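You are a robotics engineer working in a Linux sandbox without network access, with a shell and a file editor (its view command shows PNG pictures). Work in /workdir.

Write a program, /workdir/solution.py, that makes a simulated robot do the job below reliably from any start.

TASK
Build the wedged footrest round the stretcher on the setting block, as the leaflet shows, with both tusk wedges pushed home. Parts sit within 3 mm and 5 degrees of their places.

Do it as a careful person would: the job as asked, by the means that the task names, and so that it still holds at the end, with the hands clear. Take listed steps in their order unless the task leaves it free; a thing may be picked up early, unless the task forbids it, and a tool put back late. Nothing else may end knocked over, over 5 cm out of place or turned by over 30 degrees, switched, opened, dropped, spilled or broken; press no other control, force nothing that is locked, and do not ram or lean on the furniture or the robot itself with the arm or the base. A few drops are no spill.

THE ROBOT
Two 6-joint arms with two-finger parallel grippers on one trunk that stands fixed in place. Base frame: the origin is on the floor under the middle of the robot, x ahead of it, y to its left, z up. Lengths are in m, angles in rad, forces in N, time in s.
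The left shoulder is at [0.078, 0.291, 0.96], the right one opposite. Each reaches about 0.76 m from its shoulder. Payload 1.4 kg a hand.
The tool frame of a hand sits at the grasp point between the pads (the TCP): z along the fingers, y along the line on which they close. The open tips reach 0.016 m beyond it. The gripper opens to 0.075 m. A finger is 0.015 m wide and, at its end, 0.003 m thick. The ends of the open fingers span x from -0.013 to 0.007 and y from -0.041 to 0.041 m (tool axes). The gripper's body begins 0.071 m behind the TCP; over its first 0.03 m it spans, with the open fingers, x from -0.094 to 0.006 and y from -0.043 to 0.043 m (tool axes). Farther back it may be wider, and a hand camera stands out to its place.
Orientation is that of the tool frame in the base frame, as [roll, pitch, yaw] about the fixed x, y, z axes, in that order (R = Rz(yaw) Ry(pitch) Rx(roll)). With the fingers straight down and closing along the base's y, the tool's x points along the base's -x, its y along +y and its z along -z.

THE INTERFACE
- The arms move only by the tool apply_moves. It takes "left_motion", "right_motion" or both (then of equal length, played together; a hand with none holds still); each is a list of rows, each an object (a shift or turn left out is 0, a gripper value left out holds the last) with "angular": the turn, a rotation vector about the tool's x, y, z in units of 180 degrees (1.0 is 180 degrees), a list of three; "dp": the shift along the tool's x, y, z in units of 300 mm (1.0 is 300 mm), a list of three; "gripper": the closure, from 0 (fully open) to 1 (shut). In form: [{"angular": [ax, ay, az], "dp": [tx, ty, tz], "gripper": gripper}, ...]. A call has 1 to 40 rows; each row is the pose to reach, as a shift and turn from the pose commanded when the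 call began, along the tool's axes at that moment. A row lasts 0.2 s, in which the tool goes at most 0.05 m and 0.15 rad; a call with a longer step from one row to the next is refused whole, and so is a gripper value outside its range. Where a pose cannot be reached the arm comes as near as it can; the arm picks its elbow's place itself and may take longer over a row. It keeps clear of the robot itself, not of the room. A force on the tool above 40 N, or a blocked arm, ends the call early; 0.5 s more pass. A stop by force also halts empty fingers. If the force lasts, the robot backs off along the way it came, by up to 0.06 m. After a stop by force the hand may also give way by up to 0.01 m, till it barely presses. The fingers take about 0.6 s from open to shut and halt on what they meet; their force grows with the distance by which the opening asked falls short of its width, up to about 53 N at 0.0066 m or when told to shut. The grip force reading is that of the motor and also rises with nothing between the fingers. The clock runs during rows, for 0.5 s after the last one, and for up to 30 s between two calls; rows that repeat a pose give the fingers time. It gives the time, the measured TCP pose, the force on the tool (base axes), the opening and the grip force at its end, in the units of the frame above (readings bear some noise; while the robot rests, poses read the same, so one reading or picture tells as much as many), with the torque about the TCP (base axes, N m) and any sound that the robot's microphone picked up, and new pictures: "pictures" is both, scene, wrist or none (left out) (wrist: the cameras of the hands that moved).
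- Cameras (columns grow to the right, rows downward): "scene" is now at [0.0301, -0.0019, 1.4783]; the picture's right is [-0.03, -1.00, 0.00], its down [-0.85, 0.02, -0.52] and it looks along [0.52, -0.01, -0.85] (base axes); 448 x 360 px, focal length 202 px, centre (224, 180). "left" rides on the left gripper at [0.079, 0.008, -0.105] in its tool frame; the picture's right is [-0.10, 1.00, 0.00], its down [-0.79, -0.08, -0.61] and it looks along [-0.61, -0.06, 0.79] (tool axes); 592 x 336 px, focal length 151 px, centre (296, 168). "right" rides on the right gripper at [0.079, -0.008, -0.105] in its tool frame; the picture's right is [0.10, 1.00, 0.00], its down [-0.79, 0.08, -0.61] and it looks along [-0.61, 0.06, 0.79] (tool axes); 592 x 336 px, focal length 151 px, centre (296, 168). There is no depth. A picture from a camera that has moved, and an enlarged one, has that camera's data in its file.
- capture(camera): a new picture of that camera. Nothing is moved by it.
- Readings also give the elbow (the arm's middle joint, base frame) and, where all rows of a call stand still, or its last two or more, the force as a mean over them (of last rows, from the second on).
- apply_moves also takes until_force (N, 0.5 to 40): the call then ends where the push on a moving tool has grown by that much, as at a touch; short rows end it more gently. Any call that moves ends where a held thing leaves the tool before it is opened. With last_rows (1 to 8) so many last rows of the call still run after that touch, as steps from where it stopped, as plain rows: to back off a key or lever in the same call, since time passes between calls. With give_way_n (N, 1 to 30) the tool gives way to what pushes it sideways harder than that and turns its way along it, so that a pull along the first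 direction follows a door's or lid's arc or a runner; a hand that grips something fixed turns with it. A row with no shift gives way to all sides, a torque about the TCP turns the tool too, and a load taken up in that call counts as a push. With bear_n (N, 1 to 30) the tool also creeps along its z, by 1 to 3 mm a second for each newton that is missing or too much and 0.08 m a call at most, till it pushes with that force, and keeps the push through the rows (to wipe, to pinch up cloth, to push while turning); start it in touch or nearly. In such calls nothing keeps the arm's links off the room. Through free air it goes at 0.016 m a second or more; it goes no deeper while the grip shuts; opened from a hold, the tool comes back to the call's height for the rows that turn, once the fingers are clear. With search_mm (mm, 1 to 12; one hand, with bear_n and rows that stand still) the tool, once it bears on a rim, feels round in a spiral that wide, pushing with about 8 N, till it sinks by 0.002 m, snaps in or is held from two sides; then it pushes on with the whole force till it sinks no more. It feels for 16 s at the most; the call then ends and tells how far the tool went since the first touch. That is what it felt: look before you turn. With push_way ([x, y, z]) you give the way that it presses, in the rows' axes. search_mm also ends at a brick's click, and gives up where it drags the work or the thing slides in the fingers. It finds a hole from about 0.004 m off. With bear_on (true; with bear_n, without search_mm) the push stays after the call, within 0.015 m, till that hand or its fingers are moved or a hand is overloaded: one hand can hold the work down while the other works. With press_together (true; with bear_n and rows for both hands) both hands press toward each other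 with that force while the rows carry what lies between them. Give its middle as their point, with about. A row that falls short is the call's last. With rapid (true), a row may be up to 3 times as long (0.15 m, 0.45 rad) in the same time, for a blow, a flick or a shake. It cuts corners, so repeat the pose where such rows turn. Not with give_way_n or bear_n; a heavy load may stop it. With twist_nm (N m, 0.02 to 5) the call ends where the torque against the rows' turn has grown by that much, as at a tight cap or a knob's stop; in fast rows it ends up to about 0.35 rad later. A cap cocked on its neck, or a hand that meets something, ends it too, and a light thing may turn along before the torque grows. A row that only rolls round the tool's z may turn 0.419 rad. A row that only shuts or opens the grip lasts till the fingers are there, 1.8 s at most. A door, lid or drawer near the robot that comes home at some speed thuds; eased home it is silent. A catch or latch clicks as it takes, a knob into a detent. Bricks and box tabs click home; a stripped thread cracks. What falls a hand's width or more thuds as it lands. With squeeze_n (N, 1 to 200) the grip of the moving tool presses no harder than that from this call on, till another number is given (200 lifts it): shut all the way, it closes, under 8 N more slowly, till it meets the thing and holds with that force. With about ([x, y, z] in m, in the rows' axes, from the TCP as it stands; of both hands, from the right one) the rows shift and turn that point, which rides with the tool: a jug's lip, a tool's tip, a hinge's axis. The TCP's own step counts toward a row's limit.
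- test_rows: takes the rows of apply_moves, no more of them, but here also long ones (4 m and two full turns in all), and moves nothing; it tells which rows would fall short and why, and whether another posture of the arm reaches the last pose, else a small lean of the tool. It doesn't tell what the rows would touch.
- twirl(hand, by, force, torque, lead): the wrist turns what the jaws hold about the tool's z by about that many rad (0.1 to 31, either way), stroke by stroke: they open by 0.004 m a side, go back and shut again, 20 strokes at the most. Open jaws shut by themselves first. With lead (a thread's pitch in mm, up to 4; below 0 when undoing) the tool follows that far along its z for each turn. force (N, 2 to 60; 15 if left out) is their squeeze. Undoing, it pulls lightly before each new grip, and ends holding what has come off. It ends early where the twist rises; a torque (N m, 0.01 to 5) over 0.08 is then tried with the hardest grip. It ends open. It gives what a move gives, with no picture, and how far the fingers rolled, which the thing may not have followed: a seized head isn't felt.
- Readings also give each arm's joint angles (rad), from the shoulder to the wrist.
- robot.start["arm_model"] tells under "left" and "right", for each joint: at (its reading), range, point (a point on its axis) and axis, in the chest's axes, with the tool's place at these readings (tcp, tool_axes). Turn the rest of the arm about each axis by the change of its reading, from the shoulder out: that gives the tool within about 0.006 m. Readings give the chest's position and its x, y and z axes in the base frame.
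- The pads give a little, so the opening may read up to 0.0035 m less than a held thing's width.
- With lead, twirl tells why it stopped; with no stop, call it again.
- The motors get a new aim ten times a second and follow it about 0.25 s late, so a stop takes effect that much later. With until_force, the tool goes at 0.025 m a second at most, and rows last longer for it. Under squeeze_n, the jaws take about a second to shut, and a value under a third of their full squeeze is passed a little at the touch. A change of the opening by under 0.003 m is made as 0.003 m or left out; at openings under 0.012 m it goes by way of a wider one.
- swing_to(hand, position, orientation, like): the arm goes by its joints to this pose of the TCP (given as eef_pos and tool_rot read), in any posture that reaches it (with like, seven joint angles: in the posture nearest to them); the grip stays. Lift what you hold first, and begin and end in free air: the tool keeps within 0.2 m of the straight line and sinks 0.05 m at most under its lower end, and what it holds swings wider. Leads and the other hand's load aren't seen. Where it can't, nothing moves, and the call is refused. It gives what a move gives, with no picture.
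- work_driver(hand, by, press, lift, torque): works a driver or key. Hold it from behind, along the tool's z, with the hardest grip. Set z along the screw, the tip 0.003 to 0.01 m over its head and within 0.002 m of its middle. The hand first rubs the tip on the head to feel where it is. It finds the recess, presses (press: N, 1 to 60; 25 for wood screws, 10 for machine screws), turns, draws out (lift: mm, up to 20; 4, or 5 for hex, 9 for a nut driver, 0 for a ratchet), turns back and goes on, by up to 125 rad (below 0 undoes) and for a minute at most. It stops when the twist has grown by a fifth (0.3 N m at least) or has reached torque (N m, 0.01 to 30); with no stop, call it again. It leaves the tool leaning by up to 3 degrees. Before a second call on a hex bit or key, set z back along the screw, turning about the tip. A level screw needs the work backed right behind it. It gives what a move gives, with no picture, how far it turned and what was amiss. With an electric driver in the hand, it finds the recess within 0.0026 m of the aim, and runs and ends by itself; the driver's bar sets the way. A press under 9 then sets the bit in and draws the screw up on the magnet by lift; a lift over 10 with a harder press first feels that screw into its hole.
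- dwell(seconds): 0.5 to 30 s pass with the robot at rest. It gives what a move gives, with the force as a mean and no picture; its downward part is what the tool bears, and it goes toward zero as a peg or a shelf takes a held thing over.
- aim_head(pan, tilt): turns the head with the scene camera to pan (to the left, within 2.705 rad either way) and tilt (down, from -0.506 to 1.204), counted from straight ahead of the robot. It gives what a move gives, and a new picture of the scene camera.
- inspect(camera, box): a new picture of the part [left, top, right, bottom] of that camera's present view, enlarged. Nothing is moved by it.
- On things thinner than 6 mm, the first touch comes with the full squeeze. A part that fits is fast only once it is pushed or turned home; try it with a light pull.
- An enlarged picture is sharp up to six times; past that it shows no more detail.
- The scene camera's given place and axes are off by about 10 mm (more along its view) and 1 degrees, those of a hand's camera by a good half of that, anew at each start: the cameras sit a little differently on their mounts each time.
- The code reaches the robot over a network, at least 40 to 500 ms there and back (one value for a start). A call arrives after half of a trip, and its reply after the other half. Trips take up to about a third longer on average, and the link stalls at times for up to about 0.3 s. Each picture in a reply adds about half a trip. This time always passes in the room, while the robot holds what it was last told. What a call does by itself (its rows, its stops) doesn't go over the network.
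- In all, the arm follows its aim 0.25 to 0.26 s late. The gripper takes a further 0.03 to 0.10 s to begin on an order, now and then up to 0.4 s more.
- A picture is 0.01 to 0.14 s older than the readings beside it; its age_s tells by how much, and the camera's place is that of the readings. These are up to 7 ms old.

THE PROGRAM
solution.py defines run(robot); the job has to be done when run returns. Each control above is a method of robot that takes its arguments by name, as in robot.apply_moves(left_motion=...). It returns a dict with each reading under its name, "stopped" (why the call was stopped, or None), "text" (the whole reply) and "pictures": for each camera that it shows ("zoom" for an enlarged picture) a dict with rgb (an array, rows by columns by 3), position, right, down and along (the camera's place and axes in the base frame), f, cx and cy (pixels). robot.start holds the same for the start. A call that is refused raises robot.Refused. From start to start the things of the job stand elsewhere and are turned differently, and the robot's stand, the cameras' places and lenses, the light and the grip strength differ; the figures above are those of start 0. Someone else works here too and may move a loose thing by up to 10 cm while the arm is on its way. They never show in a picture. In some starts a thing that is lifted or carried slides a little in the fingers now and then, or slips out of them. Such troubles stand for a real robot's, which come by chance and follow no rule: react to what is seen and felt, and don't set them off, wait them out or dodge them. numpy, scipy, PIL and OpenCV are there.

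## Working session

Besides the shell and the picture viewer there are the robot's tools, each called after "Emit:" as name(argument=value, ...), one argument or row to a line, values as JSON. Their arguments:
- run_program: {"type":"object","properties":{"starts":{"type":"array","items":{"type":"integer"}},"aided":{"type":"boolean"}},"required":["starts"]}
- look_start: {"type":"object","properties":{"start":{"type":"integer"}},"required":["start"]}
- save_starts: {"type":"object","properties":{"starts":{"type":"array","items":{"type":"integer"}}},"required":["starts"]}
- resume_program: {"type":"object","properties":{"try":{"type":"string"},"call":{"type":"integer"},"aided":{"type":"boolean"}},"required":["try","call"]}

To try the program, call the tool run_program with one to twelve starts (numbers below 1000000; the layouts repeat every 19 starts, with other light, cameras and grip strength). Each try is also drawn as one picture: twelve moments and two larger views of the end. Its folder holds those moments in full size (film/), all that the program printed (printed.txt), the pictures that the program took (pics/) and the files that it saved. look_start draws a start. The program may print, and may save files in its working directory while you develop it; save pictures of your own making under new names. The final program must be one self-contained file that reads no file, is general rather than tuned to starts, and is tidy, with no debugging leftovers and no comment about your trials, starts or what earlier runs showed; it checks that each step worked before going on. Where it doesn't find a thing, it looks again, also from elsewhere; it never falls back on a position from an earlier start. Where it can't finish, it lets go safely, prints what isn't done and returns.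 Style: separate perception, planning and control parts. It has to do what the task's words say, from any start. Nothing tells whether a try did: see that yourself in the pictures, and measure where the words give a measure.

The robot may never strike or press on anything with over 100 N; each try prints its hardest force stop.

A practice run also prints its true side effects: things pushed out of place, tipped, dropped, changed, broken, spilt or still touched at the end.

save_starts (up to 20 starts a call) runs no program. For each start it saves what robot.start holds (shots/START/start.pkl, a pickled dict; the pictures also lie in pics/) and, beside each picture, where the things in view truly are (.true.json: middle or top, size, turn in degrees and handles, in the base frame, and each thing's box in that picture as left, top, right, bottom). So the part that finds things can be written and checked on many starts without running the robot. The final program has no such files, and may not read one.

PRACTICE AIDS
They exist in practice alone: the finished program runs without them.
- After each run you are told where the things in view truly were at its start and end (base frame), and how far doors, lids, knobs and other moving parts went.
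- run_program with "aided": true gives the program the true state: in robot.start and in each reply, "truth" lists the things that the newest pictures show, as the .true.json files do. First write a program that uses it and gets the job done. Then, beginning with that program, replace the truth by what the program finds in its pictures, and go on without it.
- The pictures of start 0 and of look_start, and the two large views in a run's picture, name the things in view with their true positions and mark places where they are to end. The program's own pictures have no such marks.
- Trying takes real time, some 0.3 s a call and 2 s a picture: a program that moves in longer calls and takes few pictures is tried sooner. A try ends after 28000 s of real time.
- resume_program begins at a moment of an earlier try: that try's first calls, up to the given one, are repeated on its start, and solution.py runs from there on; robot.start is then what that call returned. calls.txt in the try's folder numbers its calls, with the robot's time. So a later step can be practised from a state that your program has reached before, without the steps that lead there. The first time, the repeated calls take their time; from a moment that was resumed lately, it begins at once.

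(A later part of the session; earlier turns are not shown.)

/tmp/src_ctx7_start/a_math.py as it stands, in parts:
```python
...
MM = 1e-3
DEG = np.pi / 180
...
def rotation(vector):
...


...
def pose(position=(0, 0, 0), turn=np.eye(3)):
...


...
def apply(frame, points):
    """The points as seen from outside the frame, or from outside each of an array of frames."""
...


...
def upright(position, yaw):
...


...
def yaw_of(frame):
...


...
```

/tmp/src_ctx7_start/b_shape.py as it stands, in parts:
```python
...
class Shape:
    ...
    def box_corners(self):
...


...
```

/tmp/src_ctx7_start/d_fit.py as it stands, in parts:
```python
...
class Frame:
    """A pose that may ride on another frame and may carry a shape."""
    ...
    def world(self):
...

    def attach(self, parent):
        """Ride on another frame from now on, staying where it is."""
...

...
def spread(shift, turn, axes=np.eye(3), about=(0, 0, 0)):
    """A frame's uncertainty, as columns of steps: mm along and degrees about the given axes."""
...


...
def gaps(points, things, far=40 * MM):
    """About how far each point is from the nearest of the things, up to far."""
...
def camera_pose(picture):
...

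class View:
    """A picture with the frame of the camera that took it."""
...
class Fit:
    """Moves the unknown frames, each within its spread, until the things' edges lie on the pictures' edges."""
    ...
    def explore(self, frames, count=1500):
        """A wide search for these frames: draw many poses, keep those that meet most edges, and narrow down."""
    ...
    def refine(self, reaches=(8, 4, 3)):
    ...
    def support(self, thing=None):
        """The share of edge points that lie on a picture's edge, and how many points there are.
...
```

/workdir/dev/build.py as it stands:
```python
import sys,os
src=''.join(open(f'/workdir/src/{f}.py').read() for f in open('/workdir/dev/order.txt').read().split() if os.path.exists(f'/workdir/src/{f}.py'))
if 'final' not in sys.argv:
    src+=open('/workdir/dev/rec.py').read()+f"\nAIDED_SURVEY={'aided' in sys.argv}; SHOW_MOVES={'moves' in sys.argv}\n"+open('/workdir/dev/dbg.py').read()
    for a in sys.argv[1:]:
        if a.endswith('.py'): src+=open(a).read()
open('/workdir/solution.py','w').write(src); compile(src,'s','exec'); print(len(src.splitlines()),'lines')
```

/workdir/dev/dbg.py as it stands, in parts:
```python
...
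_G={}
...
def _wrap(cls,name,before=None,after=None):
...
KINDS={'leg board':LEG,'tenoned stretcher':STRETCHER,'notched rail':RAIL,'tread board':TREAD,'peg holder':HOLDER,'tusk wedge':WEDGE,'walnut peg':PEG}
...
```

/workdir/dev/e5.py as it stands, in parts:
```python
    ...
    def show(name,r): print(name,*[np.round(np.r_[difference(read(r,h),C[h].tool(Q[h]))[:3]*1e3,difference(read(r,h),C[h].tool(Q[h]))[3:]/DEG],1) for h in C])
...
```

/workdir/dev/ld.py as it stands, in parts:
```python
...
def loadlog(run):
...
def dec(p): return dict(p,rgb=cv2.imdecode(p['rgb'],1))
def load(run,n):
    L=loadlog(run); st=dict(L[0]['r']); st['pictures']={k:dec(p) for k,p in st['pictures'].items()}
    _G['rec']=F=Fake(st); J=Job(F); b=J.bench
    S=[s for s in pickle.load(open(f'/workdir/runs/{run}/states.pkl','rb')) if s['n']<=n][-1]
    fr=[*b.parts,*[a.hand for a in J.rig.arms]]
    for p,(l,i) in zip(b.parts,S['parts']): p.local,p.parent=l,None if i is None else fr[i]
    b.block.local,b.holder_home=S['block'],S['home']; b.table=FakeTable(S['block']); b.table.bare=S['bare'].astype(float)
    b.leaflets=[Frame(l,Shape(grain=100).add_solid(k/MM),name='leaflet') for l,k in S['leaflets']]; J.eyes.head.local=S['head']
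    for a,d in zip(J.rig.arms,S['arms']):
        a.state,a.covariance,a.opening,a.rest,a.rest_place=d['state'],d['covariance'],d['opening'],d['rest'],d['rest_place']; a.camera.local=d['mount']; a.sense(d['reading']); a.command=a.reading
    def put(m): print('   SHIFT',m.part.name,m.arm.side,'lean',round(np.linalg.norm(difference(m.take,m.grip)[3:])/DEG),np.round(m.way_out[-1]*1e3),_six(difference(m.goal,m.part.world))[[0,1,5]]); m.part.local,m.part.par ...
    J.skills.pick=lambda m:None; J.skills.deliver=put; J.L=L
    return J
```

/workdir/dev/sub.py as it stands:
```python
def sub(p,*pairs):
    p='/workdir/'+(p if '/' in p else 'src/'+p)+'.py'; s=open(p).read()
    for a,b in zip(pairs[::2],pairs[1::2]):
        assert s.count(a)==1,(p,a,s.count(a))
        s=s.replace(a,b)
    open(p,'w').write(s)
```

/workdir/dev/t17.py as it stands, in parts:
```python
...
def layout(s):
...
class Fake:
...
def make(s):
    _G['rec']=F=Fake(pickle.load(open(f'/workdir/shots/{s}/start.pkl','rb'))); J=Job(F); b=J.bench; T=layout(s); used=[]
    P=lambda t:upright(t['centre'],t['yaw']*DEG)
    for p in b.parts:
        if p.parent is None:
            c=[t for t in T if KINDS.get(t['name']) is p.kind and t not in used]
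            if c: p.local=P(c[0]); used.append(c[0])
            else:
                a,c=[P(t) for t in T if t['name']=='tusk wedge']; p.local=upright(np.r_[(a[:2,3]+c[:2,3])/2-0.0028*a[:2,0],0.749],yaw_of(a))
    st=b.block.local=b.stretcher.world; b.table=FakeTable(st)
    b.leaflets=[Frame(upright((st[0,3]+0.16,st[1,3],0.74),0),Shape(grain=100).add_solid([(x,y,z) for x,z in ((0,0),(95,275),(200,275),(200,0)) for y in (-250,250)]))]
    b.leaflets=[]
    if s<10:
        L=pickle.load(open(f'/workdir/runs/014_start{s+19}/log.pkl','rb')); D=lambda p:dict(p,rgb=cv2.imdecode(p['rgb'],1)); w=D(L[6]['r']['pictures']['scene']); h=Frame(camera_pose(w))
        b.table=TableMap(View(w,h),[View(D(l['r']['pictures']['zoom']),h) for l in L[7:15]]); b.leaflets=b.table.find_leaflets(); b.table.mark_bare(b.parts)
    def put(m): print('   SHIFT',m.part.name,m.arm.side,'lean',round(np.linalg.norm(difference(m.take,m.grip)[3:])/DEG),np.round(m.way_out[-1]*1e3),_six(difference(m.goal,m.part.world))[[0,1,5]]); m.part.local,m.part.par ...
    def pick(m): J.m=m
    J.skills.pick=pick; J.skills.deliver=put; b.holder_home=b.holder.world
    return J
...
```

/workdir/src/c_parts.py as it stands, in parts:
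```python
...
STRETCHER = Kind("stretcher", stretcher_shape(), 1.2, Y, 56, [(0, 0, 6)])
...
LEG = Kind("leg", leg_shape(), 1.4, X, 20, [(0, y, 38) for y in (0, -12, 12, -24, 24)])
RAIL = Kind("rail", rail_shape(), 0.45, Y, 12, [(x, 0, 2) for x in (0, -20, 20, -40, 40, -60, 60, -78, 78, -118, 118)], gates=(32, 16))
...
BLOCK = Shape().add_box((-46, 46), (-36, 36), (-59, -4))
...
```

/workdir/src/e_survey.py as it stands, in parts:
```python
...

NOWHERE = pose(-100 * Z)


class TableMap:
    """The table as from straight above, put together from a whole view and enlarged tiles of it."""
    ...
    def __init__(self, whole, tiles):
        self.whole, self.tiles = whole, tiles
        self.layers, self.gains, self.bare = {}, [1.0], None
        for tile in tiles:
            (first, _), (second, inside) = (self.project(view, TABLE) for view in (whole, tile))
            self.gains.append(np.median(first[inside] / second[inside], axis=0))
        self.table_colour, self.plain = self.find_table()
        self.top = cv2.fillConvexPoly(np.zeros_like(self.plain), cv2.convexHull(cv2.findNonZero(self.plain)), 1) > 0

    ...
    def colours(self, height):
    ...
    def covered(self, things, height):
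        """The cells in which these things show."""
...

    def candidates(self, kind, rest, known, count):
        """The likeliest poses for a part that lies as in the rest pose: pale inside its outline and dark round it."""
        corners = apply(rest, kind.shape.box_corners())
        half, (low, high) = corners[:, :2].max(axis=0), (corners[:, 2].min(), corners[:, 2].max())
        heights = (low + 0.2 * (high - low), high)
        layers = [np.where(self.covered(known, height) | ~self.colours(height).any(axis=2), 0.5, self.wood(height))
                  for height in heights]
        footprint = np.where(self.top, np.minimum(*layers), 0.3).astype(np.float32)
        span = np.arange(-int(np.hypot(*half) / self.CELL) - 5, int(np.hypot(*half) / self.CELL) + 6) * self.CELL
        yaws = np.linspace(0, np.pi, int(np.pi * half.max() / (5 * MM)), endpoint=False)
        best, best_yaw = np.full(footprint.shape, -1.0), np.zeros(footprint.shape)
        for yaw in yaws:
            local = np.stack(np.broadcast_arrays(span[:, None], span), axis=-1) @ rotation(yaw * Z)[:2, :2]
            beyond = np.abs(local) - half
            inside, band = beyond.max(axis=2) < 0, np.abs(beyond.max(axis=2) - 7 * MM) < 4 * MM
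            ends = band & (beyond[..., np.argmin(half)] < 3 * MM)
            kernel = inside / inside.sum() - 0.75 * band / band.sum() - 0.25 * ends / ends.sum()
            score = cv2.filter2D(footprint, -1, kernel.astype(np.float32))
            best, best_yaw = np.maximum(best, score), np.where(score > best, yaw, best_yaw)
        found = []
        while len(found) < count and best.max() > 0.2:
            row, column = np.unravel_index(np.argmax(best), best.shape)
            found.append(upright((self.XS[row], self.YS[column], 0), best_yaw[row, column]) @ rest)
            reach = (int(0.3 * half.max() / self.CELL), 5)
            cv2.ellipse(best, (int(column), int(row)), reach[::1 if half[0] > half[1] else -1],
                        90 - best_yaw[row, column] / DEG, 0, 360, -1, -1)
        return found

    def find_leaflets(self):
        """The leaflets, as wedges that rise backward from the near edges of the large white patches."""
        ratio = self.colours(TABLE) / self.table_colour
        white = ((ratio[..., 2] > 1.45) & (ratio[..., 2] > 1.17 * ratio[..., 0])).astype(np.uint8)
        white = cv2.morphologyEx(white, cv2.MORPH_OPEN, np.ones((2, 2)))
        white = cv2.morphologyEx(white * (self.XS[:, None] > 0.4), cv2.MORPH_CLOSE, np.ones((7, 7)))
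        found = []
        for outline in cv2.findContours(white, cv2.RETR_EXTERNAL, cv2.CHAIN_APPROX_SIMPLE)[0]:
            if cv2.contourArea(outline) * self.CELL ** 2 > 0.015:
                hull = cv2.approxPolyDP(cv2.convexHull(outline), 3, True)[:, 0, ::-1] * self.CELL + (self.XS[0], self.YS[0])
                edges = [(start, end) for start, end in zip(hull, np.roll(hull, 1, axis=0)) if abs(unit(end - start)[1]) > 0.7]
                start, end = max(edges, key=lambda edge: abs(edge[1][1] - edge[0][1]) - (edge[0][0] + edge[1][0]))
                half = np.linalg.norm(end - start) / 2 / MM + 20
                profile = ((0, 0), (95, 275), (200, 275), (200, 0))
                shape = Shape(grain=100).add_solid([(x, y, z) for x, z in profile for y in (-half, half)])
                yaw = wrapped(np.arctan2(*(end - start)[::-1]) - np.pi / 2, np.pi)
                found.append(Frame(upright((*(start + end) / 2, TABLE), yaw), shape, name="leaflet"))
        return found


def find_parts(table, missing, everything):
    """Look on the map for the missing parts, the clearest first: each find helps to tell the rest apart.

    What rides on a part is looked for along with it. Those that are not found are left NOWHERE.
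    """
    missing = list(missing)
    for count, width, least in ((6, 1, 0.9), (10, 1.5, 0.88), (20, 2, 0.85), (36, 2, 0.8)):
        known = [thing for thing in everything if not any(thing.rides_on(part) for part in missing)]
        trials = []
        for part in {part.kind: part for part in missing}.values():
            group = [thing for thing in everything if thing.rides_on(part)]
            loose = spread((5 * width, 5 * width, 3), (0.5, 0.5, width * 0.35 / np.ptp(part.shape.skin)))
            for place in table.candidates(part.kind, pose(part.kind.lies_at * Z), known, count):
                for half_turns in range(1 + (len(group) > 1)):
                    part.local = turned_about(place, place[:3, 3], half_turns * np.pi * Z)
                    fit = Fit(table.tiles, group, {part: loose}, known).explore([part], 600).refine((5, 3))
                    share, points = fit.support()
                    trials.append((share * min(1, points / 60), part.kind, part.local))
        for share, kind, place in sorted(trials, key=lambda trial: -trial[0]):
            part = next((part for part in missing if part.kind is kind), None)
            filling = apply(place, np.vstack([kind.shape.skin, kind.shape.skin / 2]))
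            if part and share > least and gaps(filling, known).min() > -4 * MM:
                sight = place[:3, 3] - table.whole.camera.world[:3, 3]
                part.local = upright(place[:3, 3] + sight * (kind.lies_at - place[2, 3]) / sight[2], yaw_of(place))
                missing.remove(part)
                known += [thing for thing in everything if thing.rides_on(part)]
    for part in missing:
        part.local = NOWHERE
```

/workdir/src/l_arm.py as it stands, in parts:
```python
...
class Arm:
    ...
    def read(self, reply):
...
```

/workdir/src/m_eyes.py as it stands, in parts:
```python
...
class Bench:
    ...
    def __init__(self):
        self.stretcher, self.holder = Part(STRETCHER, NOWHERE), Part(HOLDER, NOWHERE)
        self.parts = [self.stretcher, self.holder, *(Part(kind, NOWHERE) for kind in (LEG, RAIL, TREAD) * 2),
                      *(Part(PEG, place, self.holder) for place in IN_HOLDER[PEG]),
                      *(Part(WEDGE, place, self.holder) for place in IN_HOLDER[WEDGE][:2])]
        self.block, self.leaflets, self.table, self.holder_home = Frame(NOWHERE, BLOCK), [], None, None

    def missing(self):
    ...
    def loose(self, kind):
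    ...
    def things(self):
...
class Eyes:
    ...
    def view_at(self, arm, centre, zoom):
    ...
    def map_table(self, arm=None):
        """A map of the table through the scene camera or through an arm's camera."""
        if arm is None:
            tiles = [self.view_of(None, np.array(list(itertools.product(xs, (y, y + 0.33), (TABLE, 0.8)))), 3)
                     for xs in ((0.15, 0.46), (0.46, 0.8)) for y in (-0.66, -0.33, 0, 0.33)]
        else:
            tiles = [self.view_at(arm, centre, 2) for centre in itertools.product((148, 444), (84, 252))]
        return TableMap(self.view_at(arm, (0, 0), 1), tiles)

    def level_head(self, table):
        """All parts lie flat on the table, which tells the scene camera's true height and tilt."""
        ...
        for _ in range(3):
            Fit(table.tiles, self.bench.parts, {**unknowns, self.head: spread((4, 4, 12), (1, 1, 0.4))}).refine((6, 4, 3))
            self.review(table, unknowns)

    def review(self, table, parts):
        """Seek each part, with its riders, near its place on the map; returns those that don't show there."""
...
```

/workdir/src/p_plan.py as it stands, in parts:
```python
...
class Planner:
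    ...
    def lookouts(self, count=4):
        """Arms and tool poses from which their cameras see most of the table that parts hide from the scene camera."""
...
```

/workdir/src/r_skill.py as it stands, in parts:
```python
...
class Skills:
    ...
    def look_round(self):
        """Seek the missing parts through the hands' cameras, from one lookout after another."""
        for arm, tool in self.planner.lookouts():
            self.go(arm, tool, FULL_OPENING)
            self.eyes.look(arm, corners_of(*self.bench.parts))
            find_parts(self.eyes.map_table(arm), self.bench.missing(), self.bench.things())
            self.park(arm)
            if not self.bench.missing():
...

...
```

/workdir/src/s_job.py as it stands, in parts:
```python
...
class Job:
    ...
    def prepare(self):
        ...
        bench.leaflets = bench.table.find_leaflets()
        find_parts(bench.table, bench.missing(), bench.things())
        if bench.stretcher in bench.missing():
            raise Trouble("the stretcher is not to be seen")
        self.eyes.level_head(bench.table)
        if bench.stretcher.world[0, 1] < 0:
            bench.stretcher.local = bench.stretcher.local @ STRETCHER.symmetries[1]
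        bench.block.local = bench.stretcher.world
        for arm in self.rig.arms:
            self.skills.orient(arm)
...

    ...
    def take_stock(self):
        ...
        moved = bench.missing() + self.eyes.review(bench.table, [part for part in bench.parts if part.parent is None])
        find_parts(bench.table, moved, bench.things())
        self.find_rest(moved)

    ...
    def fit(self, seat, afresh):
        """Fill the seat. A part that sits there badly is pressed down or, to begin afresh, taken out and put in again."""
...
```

```bash
cd /workdir && python3 - <<'E'
s=open('src/e_survey.py').read()
a=s.index('    def candidates(self'); b=s.index('    def find_leaflets')
s=s[:a]+'''    def evidence(self, heights, known):
        """For each cell, whether unknown wood fills it between the heights: 1 if so, 0 if not, a half if that doesn't show."""
        return np.min([np.where(self.covered(known, height) | ~self.colours(height).any(axis=2), 0.5, self.wood(height))
                       for height in heights], axis=0)

'''+s[b:]
a=s.index('def find_parts(')
s=s[:a]+'''def likely_places(maps, kind, rest, known, count):
    """The likeliest poses for a part that lies as in the rest pose: wood inside its outline and none round it."""
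    table, corners = maps[0], apply(rest, kind.shape.box_corners())
    half, (low, high) = corners[:, :2].max(axis=0), (corners[:, 2].min(), corners[:, 2].max())
    layers = [each.evidence((low + 0.2 * (high - low), high), known) for each in maps]
    wood = np.where(np.min(layers, axis=0) < 0.5, np.min(layers, axis=0), np.max(layers, axis=0))
    taken = gaps(table.points((low + high) / 2), known, 5 * MM) < -2 * MM
    around = np.where(table.top, wood, 0.3).astype(np.float32)
    within = np.where(taken, -1, around - 0.7 * (around < 0.35)).astype(np.float32)
    span = np.arange(-int(np.hypot(*half) / table.CELL) - 5, int(np.hypot(*half) / table.CELL) + 6) * table.CELL
    best, best_yaw = np.full(wood.shape, -1.0), np.zeros(wood.shape)
    for yaw in np.linspace(0, np.pi, int(np.pi * half.max() / (4 * MM)), endpoint=False):
        local = np.stack(np.broadcast_arrays(span[:, None], span), axis=-1) @ rotation(yaw * Z)[:2, :2]
        beyond = np.abs(local) - half
        inside, band = beyond.max(axis=2) < 0, np.abs(beyond.max(axis=2) - 7 * MM) < 4 * MM
        ends = band & (beyond[..., np.argmin(half)] < 3 * MM)
        score = (cv2.filter2D(within, -1, np.float32(inside / inside.sum()))
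                 - cv2.filter2D(around, -1, np.float32(0.75 * band / band.sum() + 0.25 * ends / ends.sum())))
        best, best_yaw = np.maximum(best, score), np.where(score > best, yaw, best_yaw)
    found = []
    while len(found) < count and best.max() > 0.1:
        row, column = np.unravel_index(np.argmax(best), best.shape)
        found.append(upright((table.XS[row], table.YS[column], 0), best_yaw[row, column]) @ rest)
        reach = (int(0.2 * half.max() / table.CELL), 5)
        cv2.ellipse(best, (int(column), int(row)), reach[::1 if half[0] > half[1] else -1],
                    90 - best_yaw[row, column] / DEG, 0, 360, -1, -1)
    return found


'''+s[a:]
open('src/e_survey.py','w').write(s)
exec(open('dev/sub.py').read())
sub('e_survey','def find_parts(table, missing, everything):\n    """Look on the map for','def find_parts(maps, missing, everything):\n    """Look on the maps for',
'    missing = list(missing)\n','    missing, table = list(missing), maps[-1]\n',
'''            loose = spread((5 * width, 5 * width, 3), (0.5, 0.5, width * 0.35 / np.ptp(part.shape.skin)))
            for place in table.candidates(part.kind, pose(part.kind.lies_at * Z), known, count):
''','''            shifts, turns = (5 * width ** 1.5, 5 * width, 3), (0.5, 0.5, width * 0.35 / np.ptp(part.shape.skin))
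            for place in likely_places(maps, part.kind, pose(part.kind.lies_at * Z), known, count):
''','{part: loose}','{part: spread(shifts, turns, place[:3, :3])}',
'''                    fit = Fit(table.tiles, group, {part: spread(shifts, turns, place[:3, :3])}, known).explore([part], 600).refine((5, 3))
                    share, points = fit.support()
''','''                    fit = Fit(table.tiles, group, {part: spread(shifts, turns, place[:3, :3])}, known)
                    share, points = fit.explore([part], 600).refine((5, 3)).support()
''')
sub('m_eyes','''        return TableMap(self.view_at(arm, (0, 0), 1), tiles)
''','''        whole = self.view_at(arm, (0, 0), 1)
        for view in (whole, *tiles):
            view.screens = [Frame(screen.world, screen.shape) for screen in view.screens]
            view.camera = self.head if arm is None else Frame(arm.camera.world)
        return TableMap(whole, tiles)
''',
'''            self.review(table, unknowns)
''','''            self.review(table, unknowns)
        return TableMap(table.whole, table.tiles)
''')
sub('r_skill','''        for arm, tool in self.planner.lookouts():
''','''        maps = [self.bench.table]
        for arm, tool in self.planner.lookouts():
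''','''            find_parts(self.eyes.map_table(arm), self.bench.missing(), self.bench.things())
''','''            maps.append(self.eyes.map_table(arm))
            find_parts(maps, self.bench.missing(), self.bench.things())
''')
sub('s_job','find_parts(bench.table, bench.missing()','find_parts([bench.table], bench.missing()','find_parts(bench.table, moved','find_parts([bench.table], moved',
'        self.eyes.level_head(bench.table)\n','        bench.table = self.eyes.level_head(bench.table)\n')
sub('e_survey','''            self.gains.append(np.median(first[inside] / second[inside], axis=0))
''','''            self.gains.append(np.median(first[inside] / second[inside], axis=0) if inside.any() else 1.0)
''')
E
python3 dev/build.py moves
cat > dev/t32.py <<'E'
exec(open('/workdir/dev/ld.py').read())
def survey(run):
    L=loadlog(run); st=dict(L[0]['r']); st['pictures']={k:dec(p) for k,p in st['pictures'].items()}
    _G['rec']=F=Fake(st); J=Job(F); b=J.bench
    i=next(i for i,l in enumerate(L) if l['name']=='aim_head')
    J.eyes.head.local=camera_pose(L[i]['r']['pictures']['scene']); h=J.eyes.head
    z=[dec(l['r']['pictures']['zoom']) for l in L[i+1:i+10] if l['name']=='inspect']
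    w=z[8] if len(z)>8 else dec(L[i]['r']['pictures']['scene'])
    b.table=TableMap(View(w,h),[View(p,h) for p in z[:8]]); b.leaflets=b.table.find_leaflets()
    J.L=L; J.i=i
    return J
if __name__=='__main__' and 't32' in sys.argv[0]:
  for run in sys.argv[1:]:
    J=survey(run); b=J.bench; t=time.time(); n=int(run.split('start')[1])%19
    find_parts([b.table],b.missing(),b.things()); left=b.missing(); t=time.time()-t
    if b.stretcher not in left: J.eyes.level_head(b.table)
    T=layout(n); P=[p for p in b.parts if p.parent is None and p not in left]
    near=lambda p:min([np.array(x['centre'])[:2] for x in T if KINDS.get(x['name']) is p.kind] or [p.world[:2,3]],key=lambda c:np.linalg.norm(c-p.world[:2,3]))
    A=np.array([p.world[:2,3]@(1,1j) for p in P]); B=np.array([near(p)@(1,1j) for p in P]); M=np.c_[A,np.ones(len(A))]; e=np.abs(M@np.linalg.lstsq(M,B,rcond=None)[0]-B)*1e3
    print(run,n,'left',[p.name for p in left],'worst',P[np.argmax(e)].name,round(e.max(),1),f'{t:.0f}s')
E
R=$(ls runs | grep -E '^(017|020|023|024)_' | tr '\n' ' '); set -- $R; echo $#; (python3 -u dev/t32.py ${@:1:$(($#/2))} > /tmp/o1.txt 2>&1 & python3 -u dev/t32.py ${@:$(($#/2+1))} > /tmp/o2.txt 2>&1; wait); cat /tmp/o1.txt /tmp/o2.txt
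```

```text
2352 lines
23
017_start57 0 left [] worst peg holder 0.7 20s
017_start58 1 left [] worst leg 0.6 19s
017_start60 3 left [] worst tread 0.5 18s
017_start62 5 left [] worst rail 0.5 16s
017_start64 7 left [] worst peg holder 9.3 25s
017_start68 11 left [] worst leg 0.9 15s
017_start73 16 left [] worst rail 0.7 18s
017_start74 17 left [] worst leg 0.6 15s
020_start77 1 left [] worst leg 0.7 18s
020_start79 3 left [] worst leg 0.5 26s
020_start81 5 left ['leg'] worst tread 0.6 26s
020_start82 6 left [] worst rail 0.7 26s
020_start83 7 left [] worst peg holder 14.1 15s
020_start85 9 left [] worst tread 0.8 16s
020_start88 12 left [] worst peg holder 0.9 22s
020_start92 16 left [] worst leg 0.6 17s
020_start93 17 left [] worst leg 0.6 17s
020_start94 18 left [] worst leg 0.7 41s
023_start111 16 left [] worst rail 0.6 23s
023_start98 3 left [] worst rail 0.6 21s
024_start109 14 left [] worst rail 0.6 23s
024_start60 3 left [] worst tread 0.6 21s
024_start79 3 left [] worst rail 18.3 25s
```

```bash
cd /workdir && cat > /tmp/a.py <<'E'
exec(open('/workdir/dev/t32.py').read().split("if __name__")[0])
run='020_start81'
J=survey(run); b=J.bench; T=b.table
find_parts([T],b.missing(),b.things())
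print([(p.name,np.round(p.world[:2,3]*1e3)) for p in b.parts if p.parent is None])
part=b.missing()[0]; known=[t for t in b.things() if t is not part]
for c in likely_places([T],LEG,pose(LEG.lies_at*Z),known,10):
    part.local=c; fit=Fit(T.tiles,[part],{part:spread((5,5,3),(.5,.5,2.5))},known).explore([part],600).refine((5,3))
    print(np.round(c[:2,3]*1e3),round(yaw_of(c)/DEG),fit.support())
im=np.hstack([np.clip(T.colours(0.764)[...,::-1],0,255)]+[np.repeat(255*T.evidence(h,known)[...,None],3,2) for h in ((0.764,),(0.86,))])
cv2.imwrite('v/a.png',im[::-1,::-1].astype(np.uint8))
E
python3 /tmp/a.py
```

```text
[('stretcher', array([445.,  59.])), ('peg holder', array([283.,  -9.])), ('leg', array([ 420., -124.])), ('rail', array([ 368., -239.])), ('tread', array([520., 444.])), ('leg', array([-0., -0.])), ('rail', array([ 390., -372.])), ('tread', array([485., 327.]))]
[ 309. -545.] 88 (0.42679699613184946, 238)
[ 393. -545.] 92 (0.39139587017825406, 352)
[879. 475.] 0 (0.44138192443867147, 81)
[ 408. -542.] 88 (0.40973300270765284, 349)
[ 360. -545.] 88 (0.4228677739677664, 294)
[ 294. -545.] 88 (0.4204045824126446, 217)
[ 345. -545.] 88 (0.3893505790587526, 285)
[ 330. -545.] 88 (0.4405532641817824, 279)
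[ 375. -545.] 88 (0.5219706539916388, 318)
[879. 442.] 0 (0.328214758577696, 86)
```

```bash
cd /workdir && sed -i 's/low + 0.2 \* (high - low), high/low + 0.3 * (high - low), high/' src/e_survey.py && python3 dev/build.py moves && sed -i 's/0\.764/0.776/g' /tmp/a.py && sed -i 's/^part=b.missing()\[0\]/part=max(b.loose(LEG),key=lambda p:p.world[1,3])/' /tmp/a.py && python3 /tmp/a.py
```

```text
2352 lines
[('stretcher', array([445.,  59.])), ('peg holder', array([283.,  -9.])), ('leg', array([ 420., -124.])), ('rail', array([ 368., -239.])), ('tread', array([520., 444.])), ('leg', array([414., 241.])), ('rail', array([ 390., -372.])), ('tread', array([485., 327.]))]
[ 396. -545.] 92 (0.3980879110979601, 352)
[ 306. -545.] 88 (0.4468553647015771, 249)
[ 399. -737.] 0 (0.2949689448811847, 145)
[ 291. -548.] 88 (0.40618791810870936, 217)
[ 300. -530.] 92 (0.48873093370372084, 217)
[825. 535.] 88 (0.34739491768700825, 123)
[ 411. -545.] 92 (0.41746003656375585, 349)
[435. 394.] 98 (0.4915257124537292, 431)
[ 342. -545.] 92 (0.41259325188161083, 284)
[246.  40.] 14 (0.4317269069550519, 249)
```

View /workdir/v/a.png

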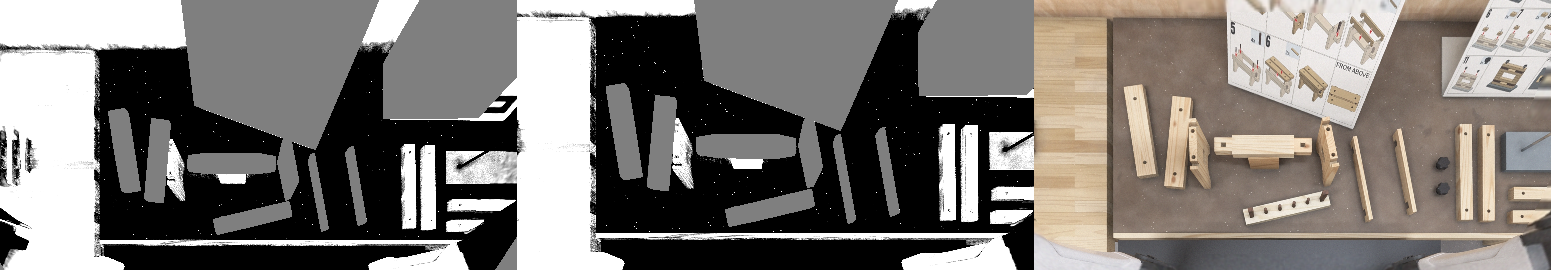

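```bash
cd /workdir && python3 - <<'E'
exec(open('dev/sub.py').read())
sub('e_survey','''def likely_places(maps, kind, rest, known, count):
    """The likeliest poses for a part that lies as in the rest pose: wood inside its outline and none round it."""
''','''def likely_places(maps, kind, rest, known, count, strict):
    """The likeliest poses for a part that lies as in the rest pose: wood inside its outline and none round it.

    A strict search weighs bare table inside the outline more, which brings out half hidden parts.
    """
''','around - 0.7 * (around < 0.35)','around - 0.7 * strict * (around < 0.35)','int(0.2 * half.max()','int(0.25 * half.max()',
'''    for count, width, least in ((6, 1, 0.9), (10, 1.5, 0.88), (20, 2, 0.85), (36, 2, 0.8)):
''','''    rounds = ((6, False, 1, 0.9), (10, True, 1.5, 0.88), (16, False, 2, 0.85), (20, True, 2, 0.82), (36, False, 2, 0.8))
    for count, strict, width, least in rounds:
''','known, count):\n                for half','known, count, strict):\n                for half')
sub('dev/t32',"n=int(run.split('start')[1])%19","n=int(run.split('start')[1])%19; c=[0]; _wrap(Fit,'explore',lambda *a,**k:c.__setitem__(0,c[0]+1))","t=time.time()-t\n","t=time.time()-t; c0=c[0]\n","f'{t:.0f}s')","f'{t:.0f}s',c0)")
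E
python3 dev/build.py moves; R=$(ls runs | grep -E '^(017|020|023|024)_' | tr '\n' ' '); set -- $R; echo $#; (python3 -u dev/t32.py ${@:1:$(($#/2))} > /tmp/o1.txt 2>&1 & python3 -u dev/t32.py ${@:$(($#/2+1))} > /tmp/o2.txt 2>&1; wait); cat /tmp/o1.txt /tmp/o2.txt
```

```text
2356 lines
23
017_start57 0 left [] worst peg holder 0.7 21s 56
017_start58 1 left [] worst leg 0.7 18s 112
017_start60 3 left [] worst tread 0.5 23s 246
017_start62 5 left [] worst rail 0.6 17s 184
017_start64 7 left [] worst peg holder 9.5 18s 230
017_start68 11 left [] worst leg 0.9 14s 216
017_start73 16 left [] worst rail 0.7 19s 392
017_start74 17 left [] worst leg 0.6 14s 288
020_start77 1 left [] worst leg 0.7 20s 504
020_start79 3 left [] worst rail 157.5 28s 1180
020_start81 5 left [] worst tread 0.5 20s 682
020_start82 6 left [] worst rail 0.6 26s 82
020_start83 7 left [] worst peg holder 14.1 14s 72
020_start85 9 left [] worst tread 0.8 14s 108
020_start88 12 left [] worst peg holder 0.9 17s 184
020_start92 16 left [] worst leg 0.6 18s 280
020_start93 17 left [] worst leg 0.6 15s 216
020_start94 18 left [] worst leg 0.7 37s 868
023_start111 16 left [] worst leg 0.6 25s 656
023_start98 3 left ['rail'] worst tread 0.5 28s 1062
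024_start109 14 left [] worst rail 0.6 17s 460
024_start60 3 left [] worst tread 0.6 22s 902
024_start79 3 left ['rail'] worst tread 0.6 27s 1536
```

```bash
cd /workdir && cat > /tmp/a.py <<'E'
exec(open('/workdir/dev/t32.py').read().split("if __name__")[0])
ims=[]
for run in ('020_start79','023_start98','024_start60'):
    J=survey(run); b=J.bench; T=b.table
    find_parts([T],b.missing(),b.things())
    S=b.stretcher.world[:3,3]; part=b.loose(RAIL)[1]; print(run,np.round((part.world[:3,3]-S)*1e3),yaw_of(part.world)/DEG)
    known=[t for t in b.things() if t is not part]
    C=likely_places([T],RAIL,pose(RAIL.lies_at*Z),known,20,True)
    for i,c in enumerate(C):
        if np.linalg.norm(c[:2,3]-S[:2]-(0.058,-0.008))<0.2:
            for width in (1.5,2):
                part.local=c; loose = spread((5 * width**1.5, 5 * width, 3), (0.5, 0.5, width * 0.35 / np.ptp(part.shape.skin)),c[:3,:3])
                fit=Fit(T.tiles,[part],{part:loose},known).explore([part],600).refine((5,3))
                print('  ',i,np.round((c[:2,3]-S[:2])*1e3),round(yaw_of(c)/DEG),'->',np.round((part.local[:3,3]-S)*1e3),round(yaw_of(part.local)/DEG),np.round(fit.support(),2))
    ims.append(np.hstack([np.clip(T.colours(0.772)[...,::-1],0,255)]+[np.repeat(255*T.evidence(h,known)[...,None],3,2) for h in ((0.75,0.772),)])[::-1,::-1].reshape(270,2,-1,3)[50:150,:,220:400].reshape(100,-1,3))
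cv2.imwrite('v/a.png',cv2.resize(np.vstack(ims).astype(np.uint8),None,fx=3,fy=3,interpolation=0))
E
python3 /tmp/a.py
```

```text
020_start79 [ -90. -652.  -43.] -0.2863860933062678
   8 [ 172. -121.] 95 -> [152. -98. -48.] 95 [  0.49 207.  ]
   8 [ 172. -121.] 95 -> [149. -94. -45.] 95 [  0.55 206.  ]
   10 [157.  65.] 94 -> [136.  60. -45.] 95 [  0.54 150.  ]
   10 [157.  65.] 94 -> [136.  64. -46.] 95 [  0.55 156.  ]
   15 [ 49. -31.] 86 -> [ 45. -32. -44.] 89 [ 0.79 28.  ]
   15 [ 49. -31.] 86 -> [ 45. -33. -43.] 89 [ 0.88 28.  ]
   18 [160.   2.] 95 -> [141.   3. -45.] 95 [  0.52 160.  ]
   18 [160.   2.] 95 -> [137.  39. -45.] 95 [  0.62 177.  ]
   19 [166. -67.] 95 -> [148. -61. -48.] 95 [  0.5 193. ]
   19 [166. -67.] 95 -> [147. -61. -46.] 95 [  0.5 193. ]
023_start98 [   -558.     160. -100799.] 0.0
   11 [ 174. -118.] 97 -> [153. -97. -48.] 96 [  0.45 206.  ]
   11 [ 174. -118.] 97 -> [151. -93. -46.] 96 [  0.46 204.  ]
   14 [156.  62.] 95 -> [136.  58. -46.] 96 [  0.5 148. ]
   14 [156.  62.] 95 -> [135.  58. -45.] 96 [  0.51 150.  ]
   17 [162.  -7.] 95 -> [142.  -7. -46.] 96 [  0.45 162.  ]
   17 [162.  -7.] 95 -> [142.  -6. -46.] 96 [  0.41 162.  ]
   18 [ 51. -28.] 88 -> [ 45. -30. -44.] 90 [ 1. 25.]
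   18 [ 51. -28.] 88 -> [ 45. -23. -44.] 90 [ 1. 20.]
   19 [168. -73.] 95 -> [149. -69. -46.] 96 [  0.43 195.  ]
   19 [168. -73.] 95 -> [148. -69. -45.] 96 [  0.48 196.  ]
024_start60 [ 57.  -9. -43.] 100.26901293393048
   13 [ 169. -122.] 97 -> [147. -95. -48.] 95 [  0.46 211.  ]
   13 [ 169. -122.] 97 -> [145. -93. -45.] 95 [  0.49 211.  ]
   14 [151.  58.] 95 -> [132.  55. -47.] 95 [  0.54 145.  ]
   14 [151.  58.] 95 -> [131.  56. -46.] 95 [  0.49 147.  ]
   15 [55. 13.] 97 -> [ 54.  11. -43.] 100 [ 0.86 50.  ]
   15 [55. 13.] 97 -> [ 57.  -9. -43.] 100 [ 1. 76.]
   16 [154.  13.] 95 -> [134.  32. -46.] 95 [  0.61 168.  ]
   16 [154.  13.] 95 -> [133.  32. -45.] 95 [  0.6 169. ]
   19 [163. -83.] 95 -> [146. -88. -48.] 95 [  0.46 208.  ]
   19 [163. -83.] 95 -> [142. -73. -44.] 95 [  0.51 202.  ]
```

```bash
cd /workdir && python3 - <<'E'
exec(open('dev/sub.py').read())
sub('e_survey','''    around = np.where(table.top, wood, 0.3).astype(np.float32)
    within = np.where(taken, -1, around - 0.7 * strict * (around < 0.35)).astype(np.float32)
''','''    wood = np.where(table.top, wood, 0.3).astype(np.float32)
    around, within = np.maximum(wood - 0.5 * strict, 0), np.where(taken, -1, wood - 0.5 * strict)
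''','A strict search weighs bare table inside the outline more, which brings out half hidden parts.','In a strict search only what shows counts, which brings out half hidden parts.',
'''    found = []
    while len(found) < count and best.max() > 0.1:
''','''    for stretcher in (thing for thing in known if thing.name == STRETCHER.name):
        best[:, np.abs(table.YS - stretcher.world[1, 3]) > BENCH_HALF_WIDTH] = -1
    found = []
    while len(found) < count and best.max() > (0.03 if strict else 0.2):
''','NOWHERE = pose(-100 * Z)\n','NOWHERE = pose(-100 * Z)\nBENCH_HALF_WIDTH = 0.58\n')
sub('dev/t32',"; c=[0]; _wrap(Fit,'explore',lambda *a,**k:c.__setitem__(0,c[0]+1))","","; c0=c[0]\n","\n",",c0)",")")
E
python3 dev/build.py moves; python3 /tmp/a.py | grep -v '\[ *1[0-9][0-9]\. '; R=$(ls runs | grep -E '^(017|020|023|024)_' | tr '\n' ' '); set -- $R; echo $#; (python3 -u dev/t32.py ${@:1:$(($#/2))} > /tmp/o1.txt 2>&1 & python3 -u dev/t32.py ${@:$(($#/2+1))} > /tmp/o2.txt 2>&1; wait); cat /tmp/o1.txt /tmp/o2.txt
```

```text
2359 lines
020_start79 [ 55.  15. -43.] 94.53739002297189
023_start98 [   -558.     160. -100799.] 0.0
024_start60 [   -542.     162. -100799.] 0.0
23
017_start57 0 left [] worst peg holder 0.7 23s
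017_start58 1 left [] worst leg 0.7 22s
017_start60 3 left ['rail'] worst tread 0.6 26s
017_start62 5 left [] worst rail 0.6 19s
017_start64 7 left [] worst peg holder 9.5 16s
017_start68 11 left [] worst leg 0.9 14s
017_start73 16 left [] worst leg 0.7 22s
017_start74 17 left [] worst leg 0.6 13s
020_start77 1 left [] worst leg 0.8 19s
020_start79 3 left [] worst rail 18.1 24s
020_start81 5 left [] worst tread 0.5 17s
020_start82 6 left [] worst rail 0.7 28s
020_start83 7 left [] worst peg holder 14.1 14s
020_start85 9 left [] worst tread 0.8 13s
020_start88 12 left [] worst peg holder 0.9 19s
020_start92 16 left [] worst leg 0.6 18s
020_start93 17 left [] worst leg 0.6 15s
020_start94 18 left [] worst leg 0.7 35s
023_start111 16 left [] worst leg 0.6 19s
023_start98 3 left ['rail'] worst tread 0.5 23s
024_start109 14 left [] worst rail 0.6 17s
024_start60 3 left ['rail'] worst tread 0.6 23s
024_start79 3 left [] worst rail 17.3 25s
```

View /workdir/v/a.png

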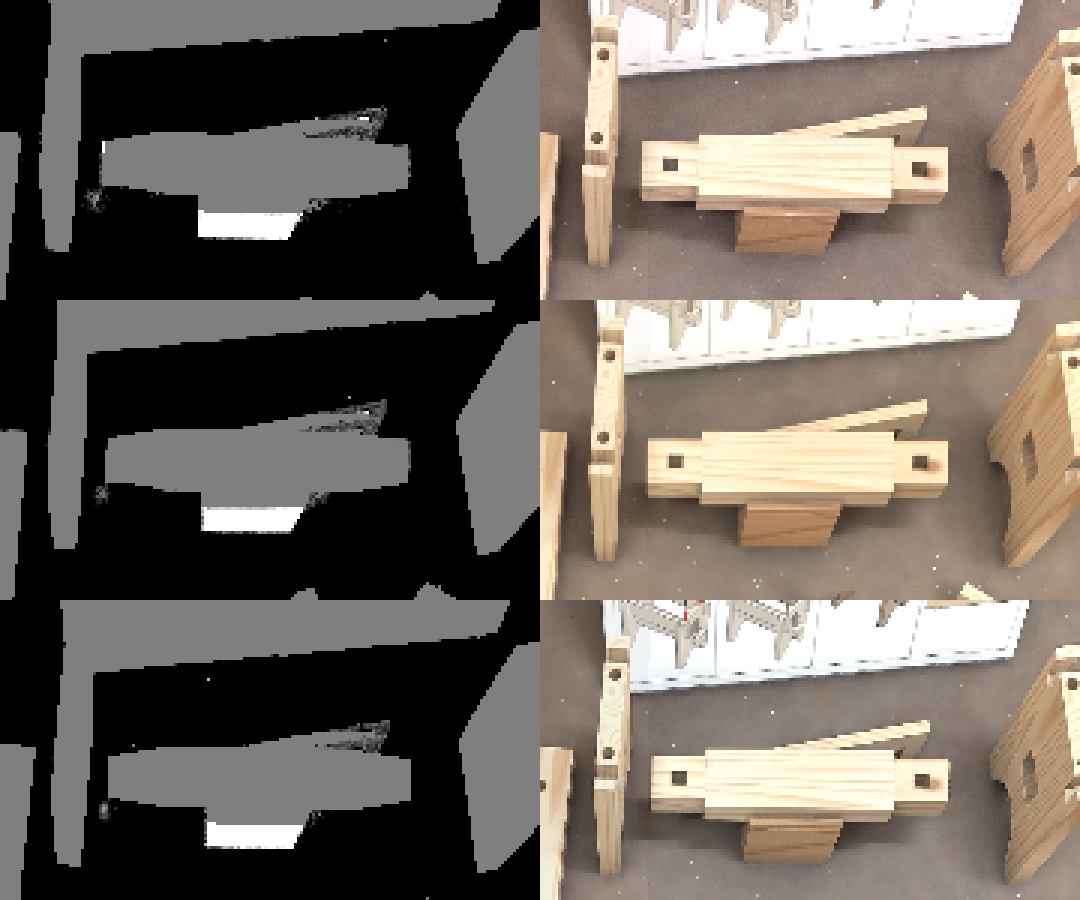

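```bash
cd /workdir && python3 - <<'E'
exec(open('dev/sub.py').read())
sub('e_survey','each.evidence((low + 0.3 * (high - low), high), known)','each.evidence([high] if strict else [low + 0.3 * (high - low), high], known)',
'In a strict search only what shows counts,','In a strict search only what shows of the top counts,')
sub('m_eyes','self.block, self.leaflets, self.table, self.holder_home = Frame(NOWHERE, BLOCK), [], None, None','self.block = Frame(np.eye(4), BLOCK, self.stretcher)\n        self.leaflets, self.table, self.holder_home = [], None, None')
sub('s_job','        bench.block.local = bench.stretcher.world\n','        bench.block.attach(None)\n')
sub('dev/t17','st=b.block.local=b.stretcher.world;','b.block.attach(None); st=b.stretcher.world;')
sub('dev/ld','    b.block.local,b.holder_home','    b.block.parent=None; b.block.local,b.holder_home')
E
python3 dev/build.py moves; python3 /tmp/a.py | grep -v '\[ *1[0-9][0-9]\. '; R=$(ls runs | grep -E '^(017|020|023|024)_' | tr '\n' ' '); set -- $R; echo $#; (python3 -u dev/t32.py ${@:1:$(($#/2))} > /tmp/o1.txt 2>&1 & python3 -u dev/t32.py ${@:$(($#/2+1))} > /tmp/o2.txt 2>&1; wait); cat /tmp/o1.txt /tmp/o2.txt
```

```text
2360 lines
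020_start79 [ 60. -11. -43.] 99.98402005328518
   1 [ 58. -10.] 101 -> [ 59. -11. -42.] 100 [ 1. 79.]
   1 [ 58. -10.] 101 -> [ 59. -11. -42.] 100 [ 1. 80.]
   3 [ 64. -43.] 101 -> [ 61. -12. -44.] 100 [ 1. 77.]
   3 [ 64. -43.] 101 -> [ 60. -11. -43.] 100 [ 0.96 78.  ]
   5 [ 70. -76.] 99 -> [ 67. -46. -45.] 100 [  0.41 116.  ]
   5 [ 70. -76.] 99 -> [ 61. -12. -44.] 100 [ 0.95 78.  ]
   6 [55. 23.] 99 -> [ 56.  16. -42.] 98 [ 0.92 80.  ]
   6 [55. 23.] 99 -> [ 56.  15. -44.] 95 [ 0.93 77.  ]
   10 [  76. -112.] 99 -> [ 75. -97. -43.] 100 [  0.44 166.  ]
   10 [  76. -112.] 99 -> [ 57. -51. -45.] 99 [ 0.46 85.  ]
023_start98 [ 60. -10. -43.] 100.8416957599837
   0 [ 60. -10.] 101 -> [ 60. -10. -43.] 101 [ 0.94 78.  ]
   0 [ 60. -10.] 101 -> [ 60. -10. -43.] 101 [ 0.94 78.  ]
   1 [ 66. -43.] 101 -> [ 61. -11. -44.] 101 [ 0.92 78.  ]
   1 [ 66. -43.] 101 -> [ 60. -10. -43.] 101 [ 0.93 78.  ]
   4 [54. 23.] 101 -> [ 56.  14. -44.] 101 [ 0.92 56.  ]
   4 [54. 23.] 101 -> [ 55.  13. -42.] 101 [ 0.91 52.  ]
   5 [ 72. -76.] 101 -> [ 69. -52. -44.] 101 [  0.39 121.  ]
   5 [ 72. -76.] 101 -> [ 61. -11. -44.] 101 [ 0.96 79.  ]
   6 [  81. -121.] 101 -> [ 76. -94. -44.] 100 [  0.49 160.  ]
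   6 [  81. -121.] 101 -> [ 69. -51. -45.] 101 [  0.41 121.  ]
024_start60 [ 57. -10. -43.] 100.4901171879123
   11 [ 58. -14.] 101 -> [ 58. -10. -43.] 100 [ 1. 76.]
   11 [ 58. -14.] 101 -> [ 57. -10. -43.] 100 [ 1. 76.]
   13 [ 64. -47.] 101 -> [ 59. -11. -45.] 101 [ 1. 75.]
   13 [ 64. -47.] 101 -> [ 58. -10. -44.] 101 [ 1. 76.]
   18 [52. 19.] 101 -> [ 53.  11. -43.] 100 [ 0.77 48.  ]
   18 [52. 19.] 101 -> [ 57.  -9. -42.] 100 [ 1. 74.]
23
017_start57 0 left [] worst peg holder 0.7 22s
017_start58 1 left [] worst leg 0.6 24s
017_start60 3 left [] worst tread 0.5 16s
017_start62 5 left [] worst rail 0.5 20s
017_start64 7 left [] worst peg holder 9.5 17s
017_start68 11 left [] worst leg 0.9 14s
017_start73 16 left [] worst leg 0.7 22s
017_start74 17 left [] worst leg 0.6 14s
020_start77 1 left [] worst leg 0.7 23s
020_start79 3 left [] worst leg 0.6 17s
020_start81 5 left [] worst tread 0.5 17s
020_start82 6 left [] worst rail 0.6 27s
020_start83 7 left [] worst peg holder 14.1 14s
020_start85 9 left [] worst tread 0.8 14s
020_start88 12 left [] worst peg holder 0.9 16s
020_start92 16 left [] worst leg 0.6 24s
020_start93 17 left [] worst leg 0.6 14s
020_start94 18 left [] worst tread 0.7 35s
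023_start111 16 left [] worst leg 0.6 22s
023_start98 3 left [] worst rail 0.5 16s
024_start109 14 left [] worst rail 0.6 16s
024_start60 3 left [] worst tread 0.6 23s
024_start79 3 left [] worst rail 0.7 18s
```

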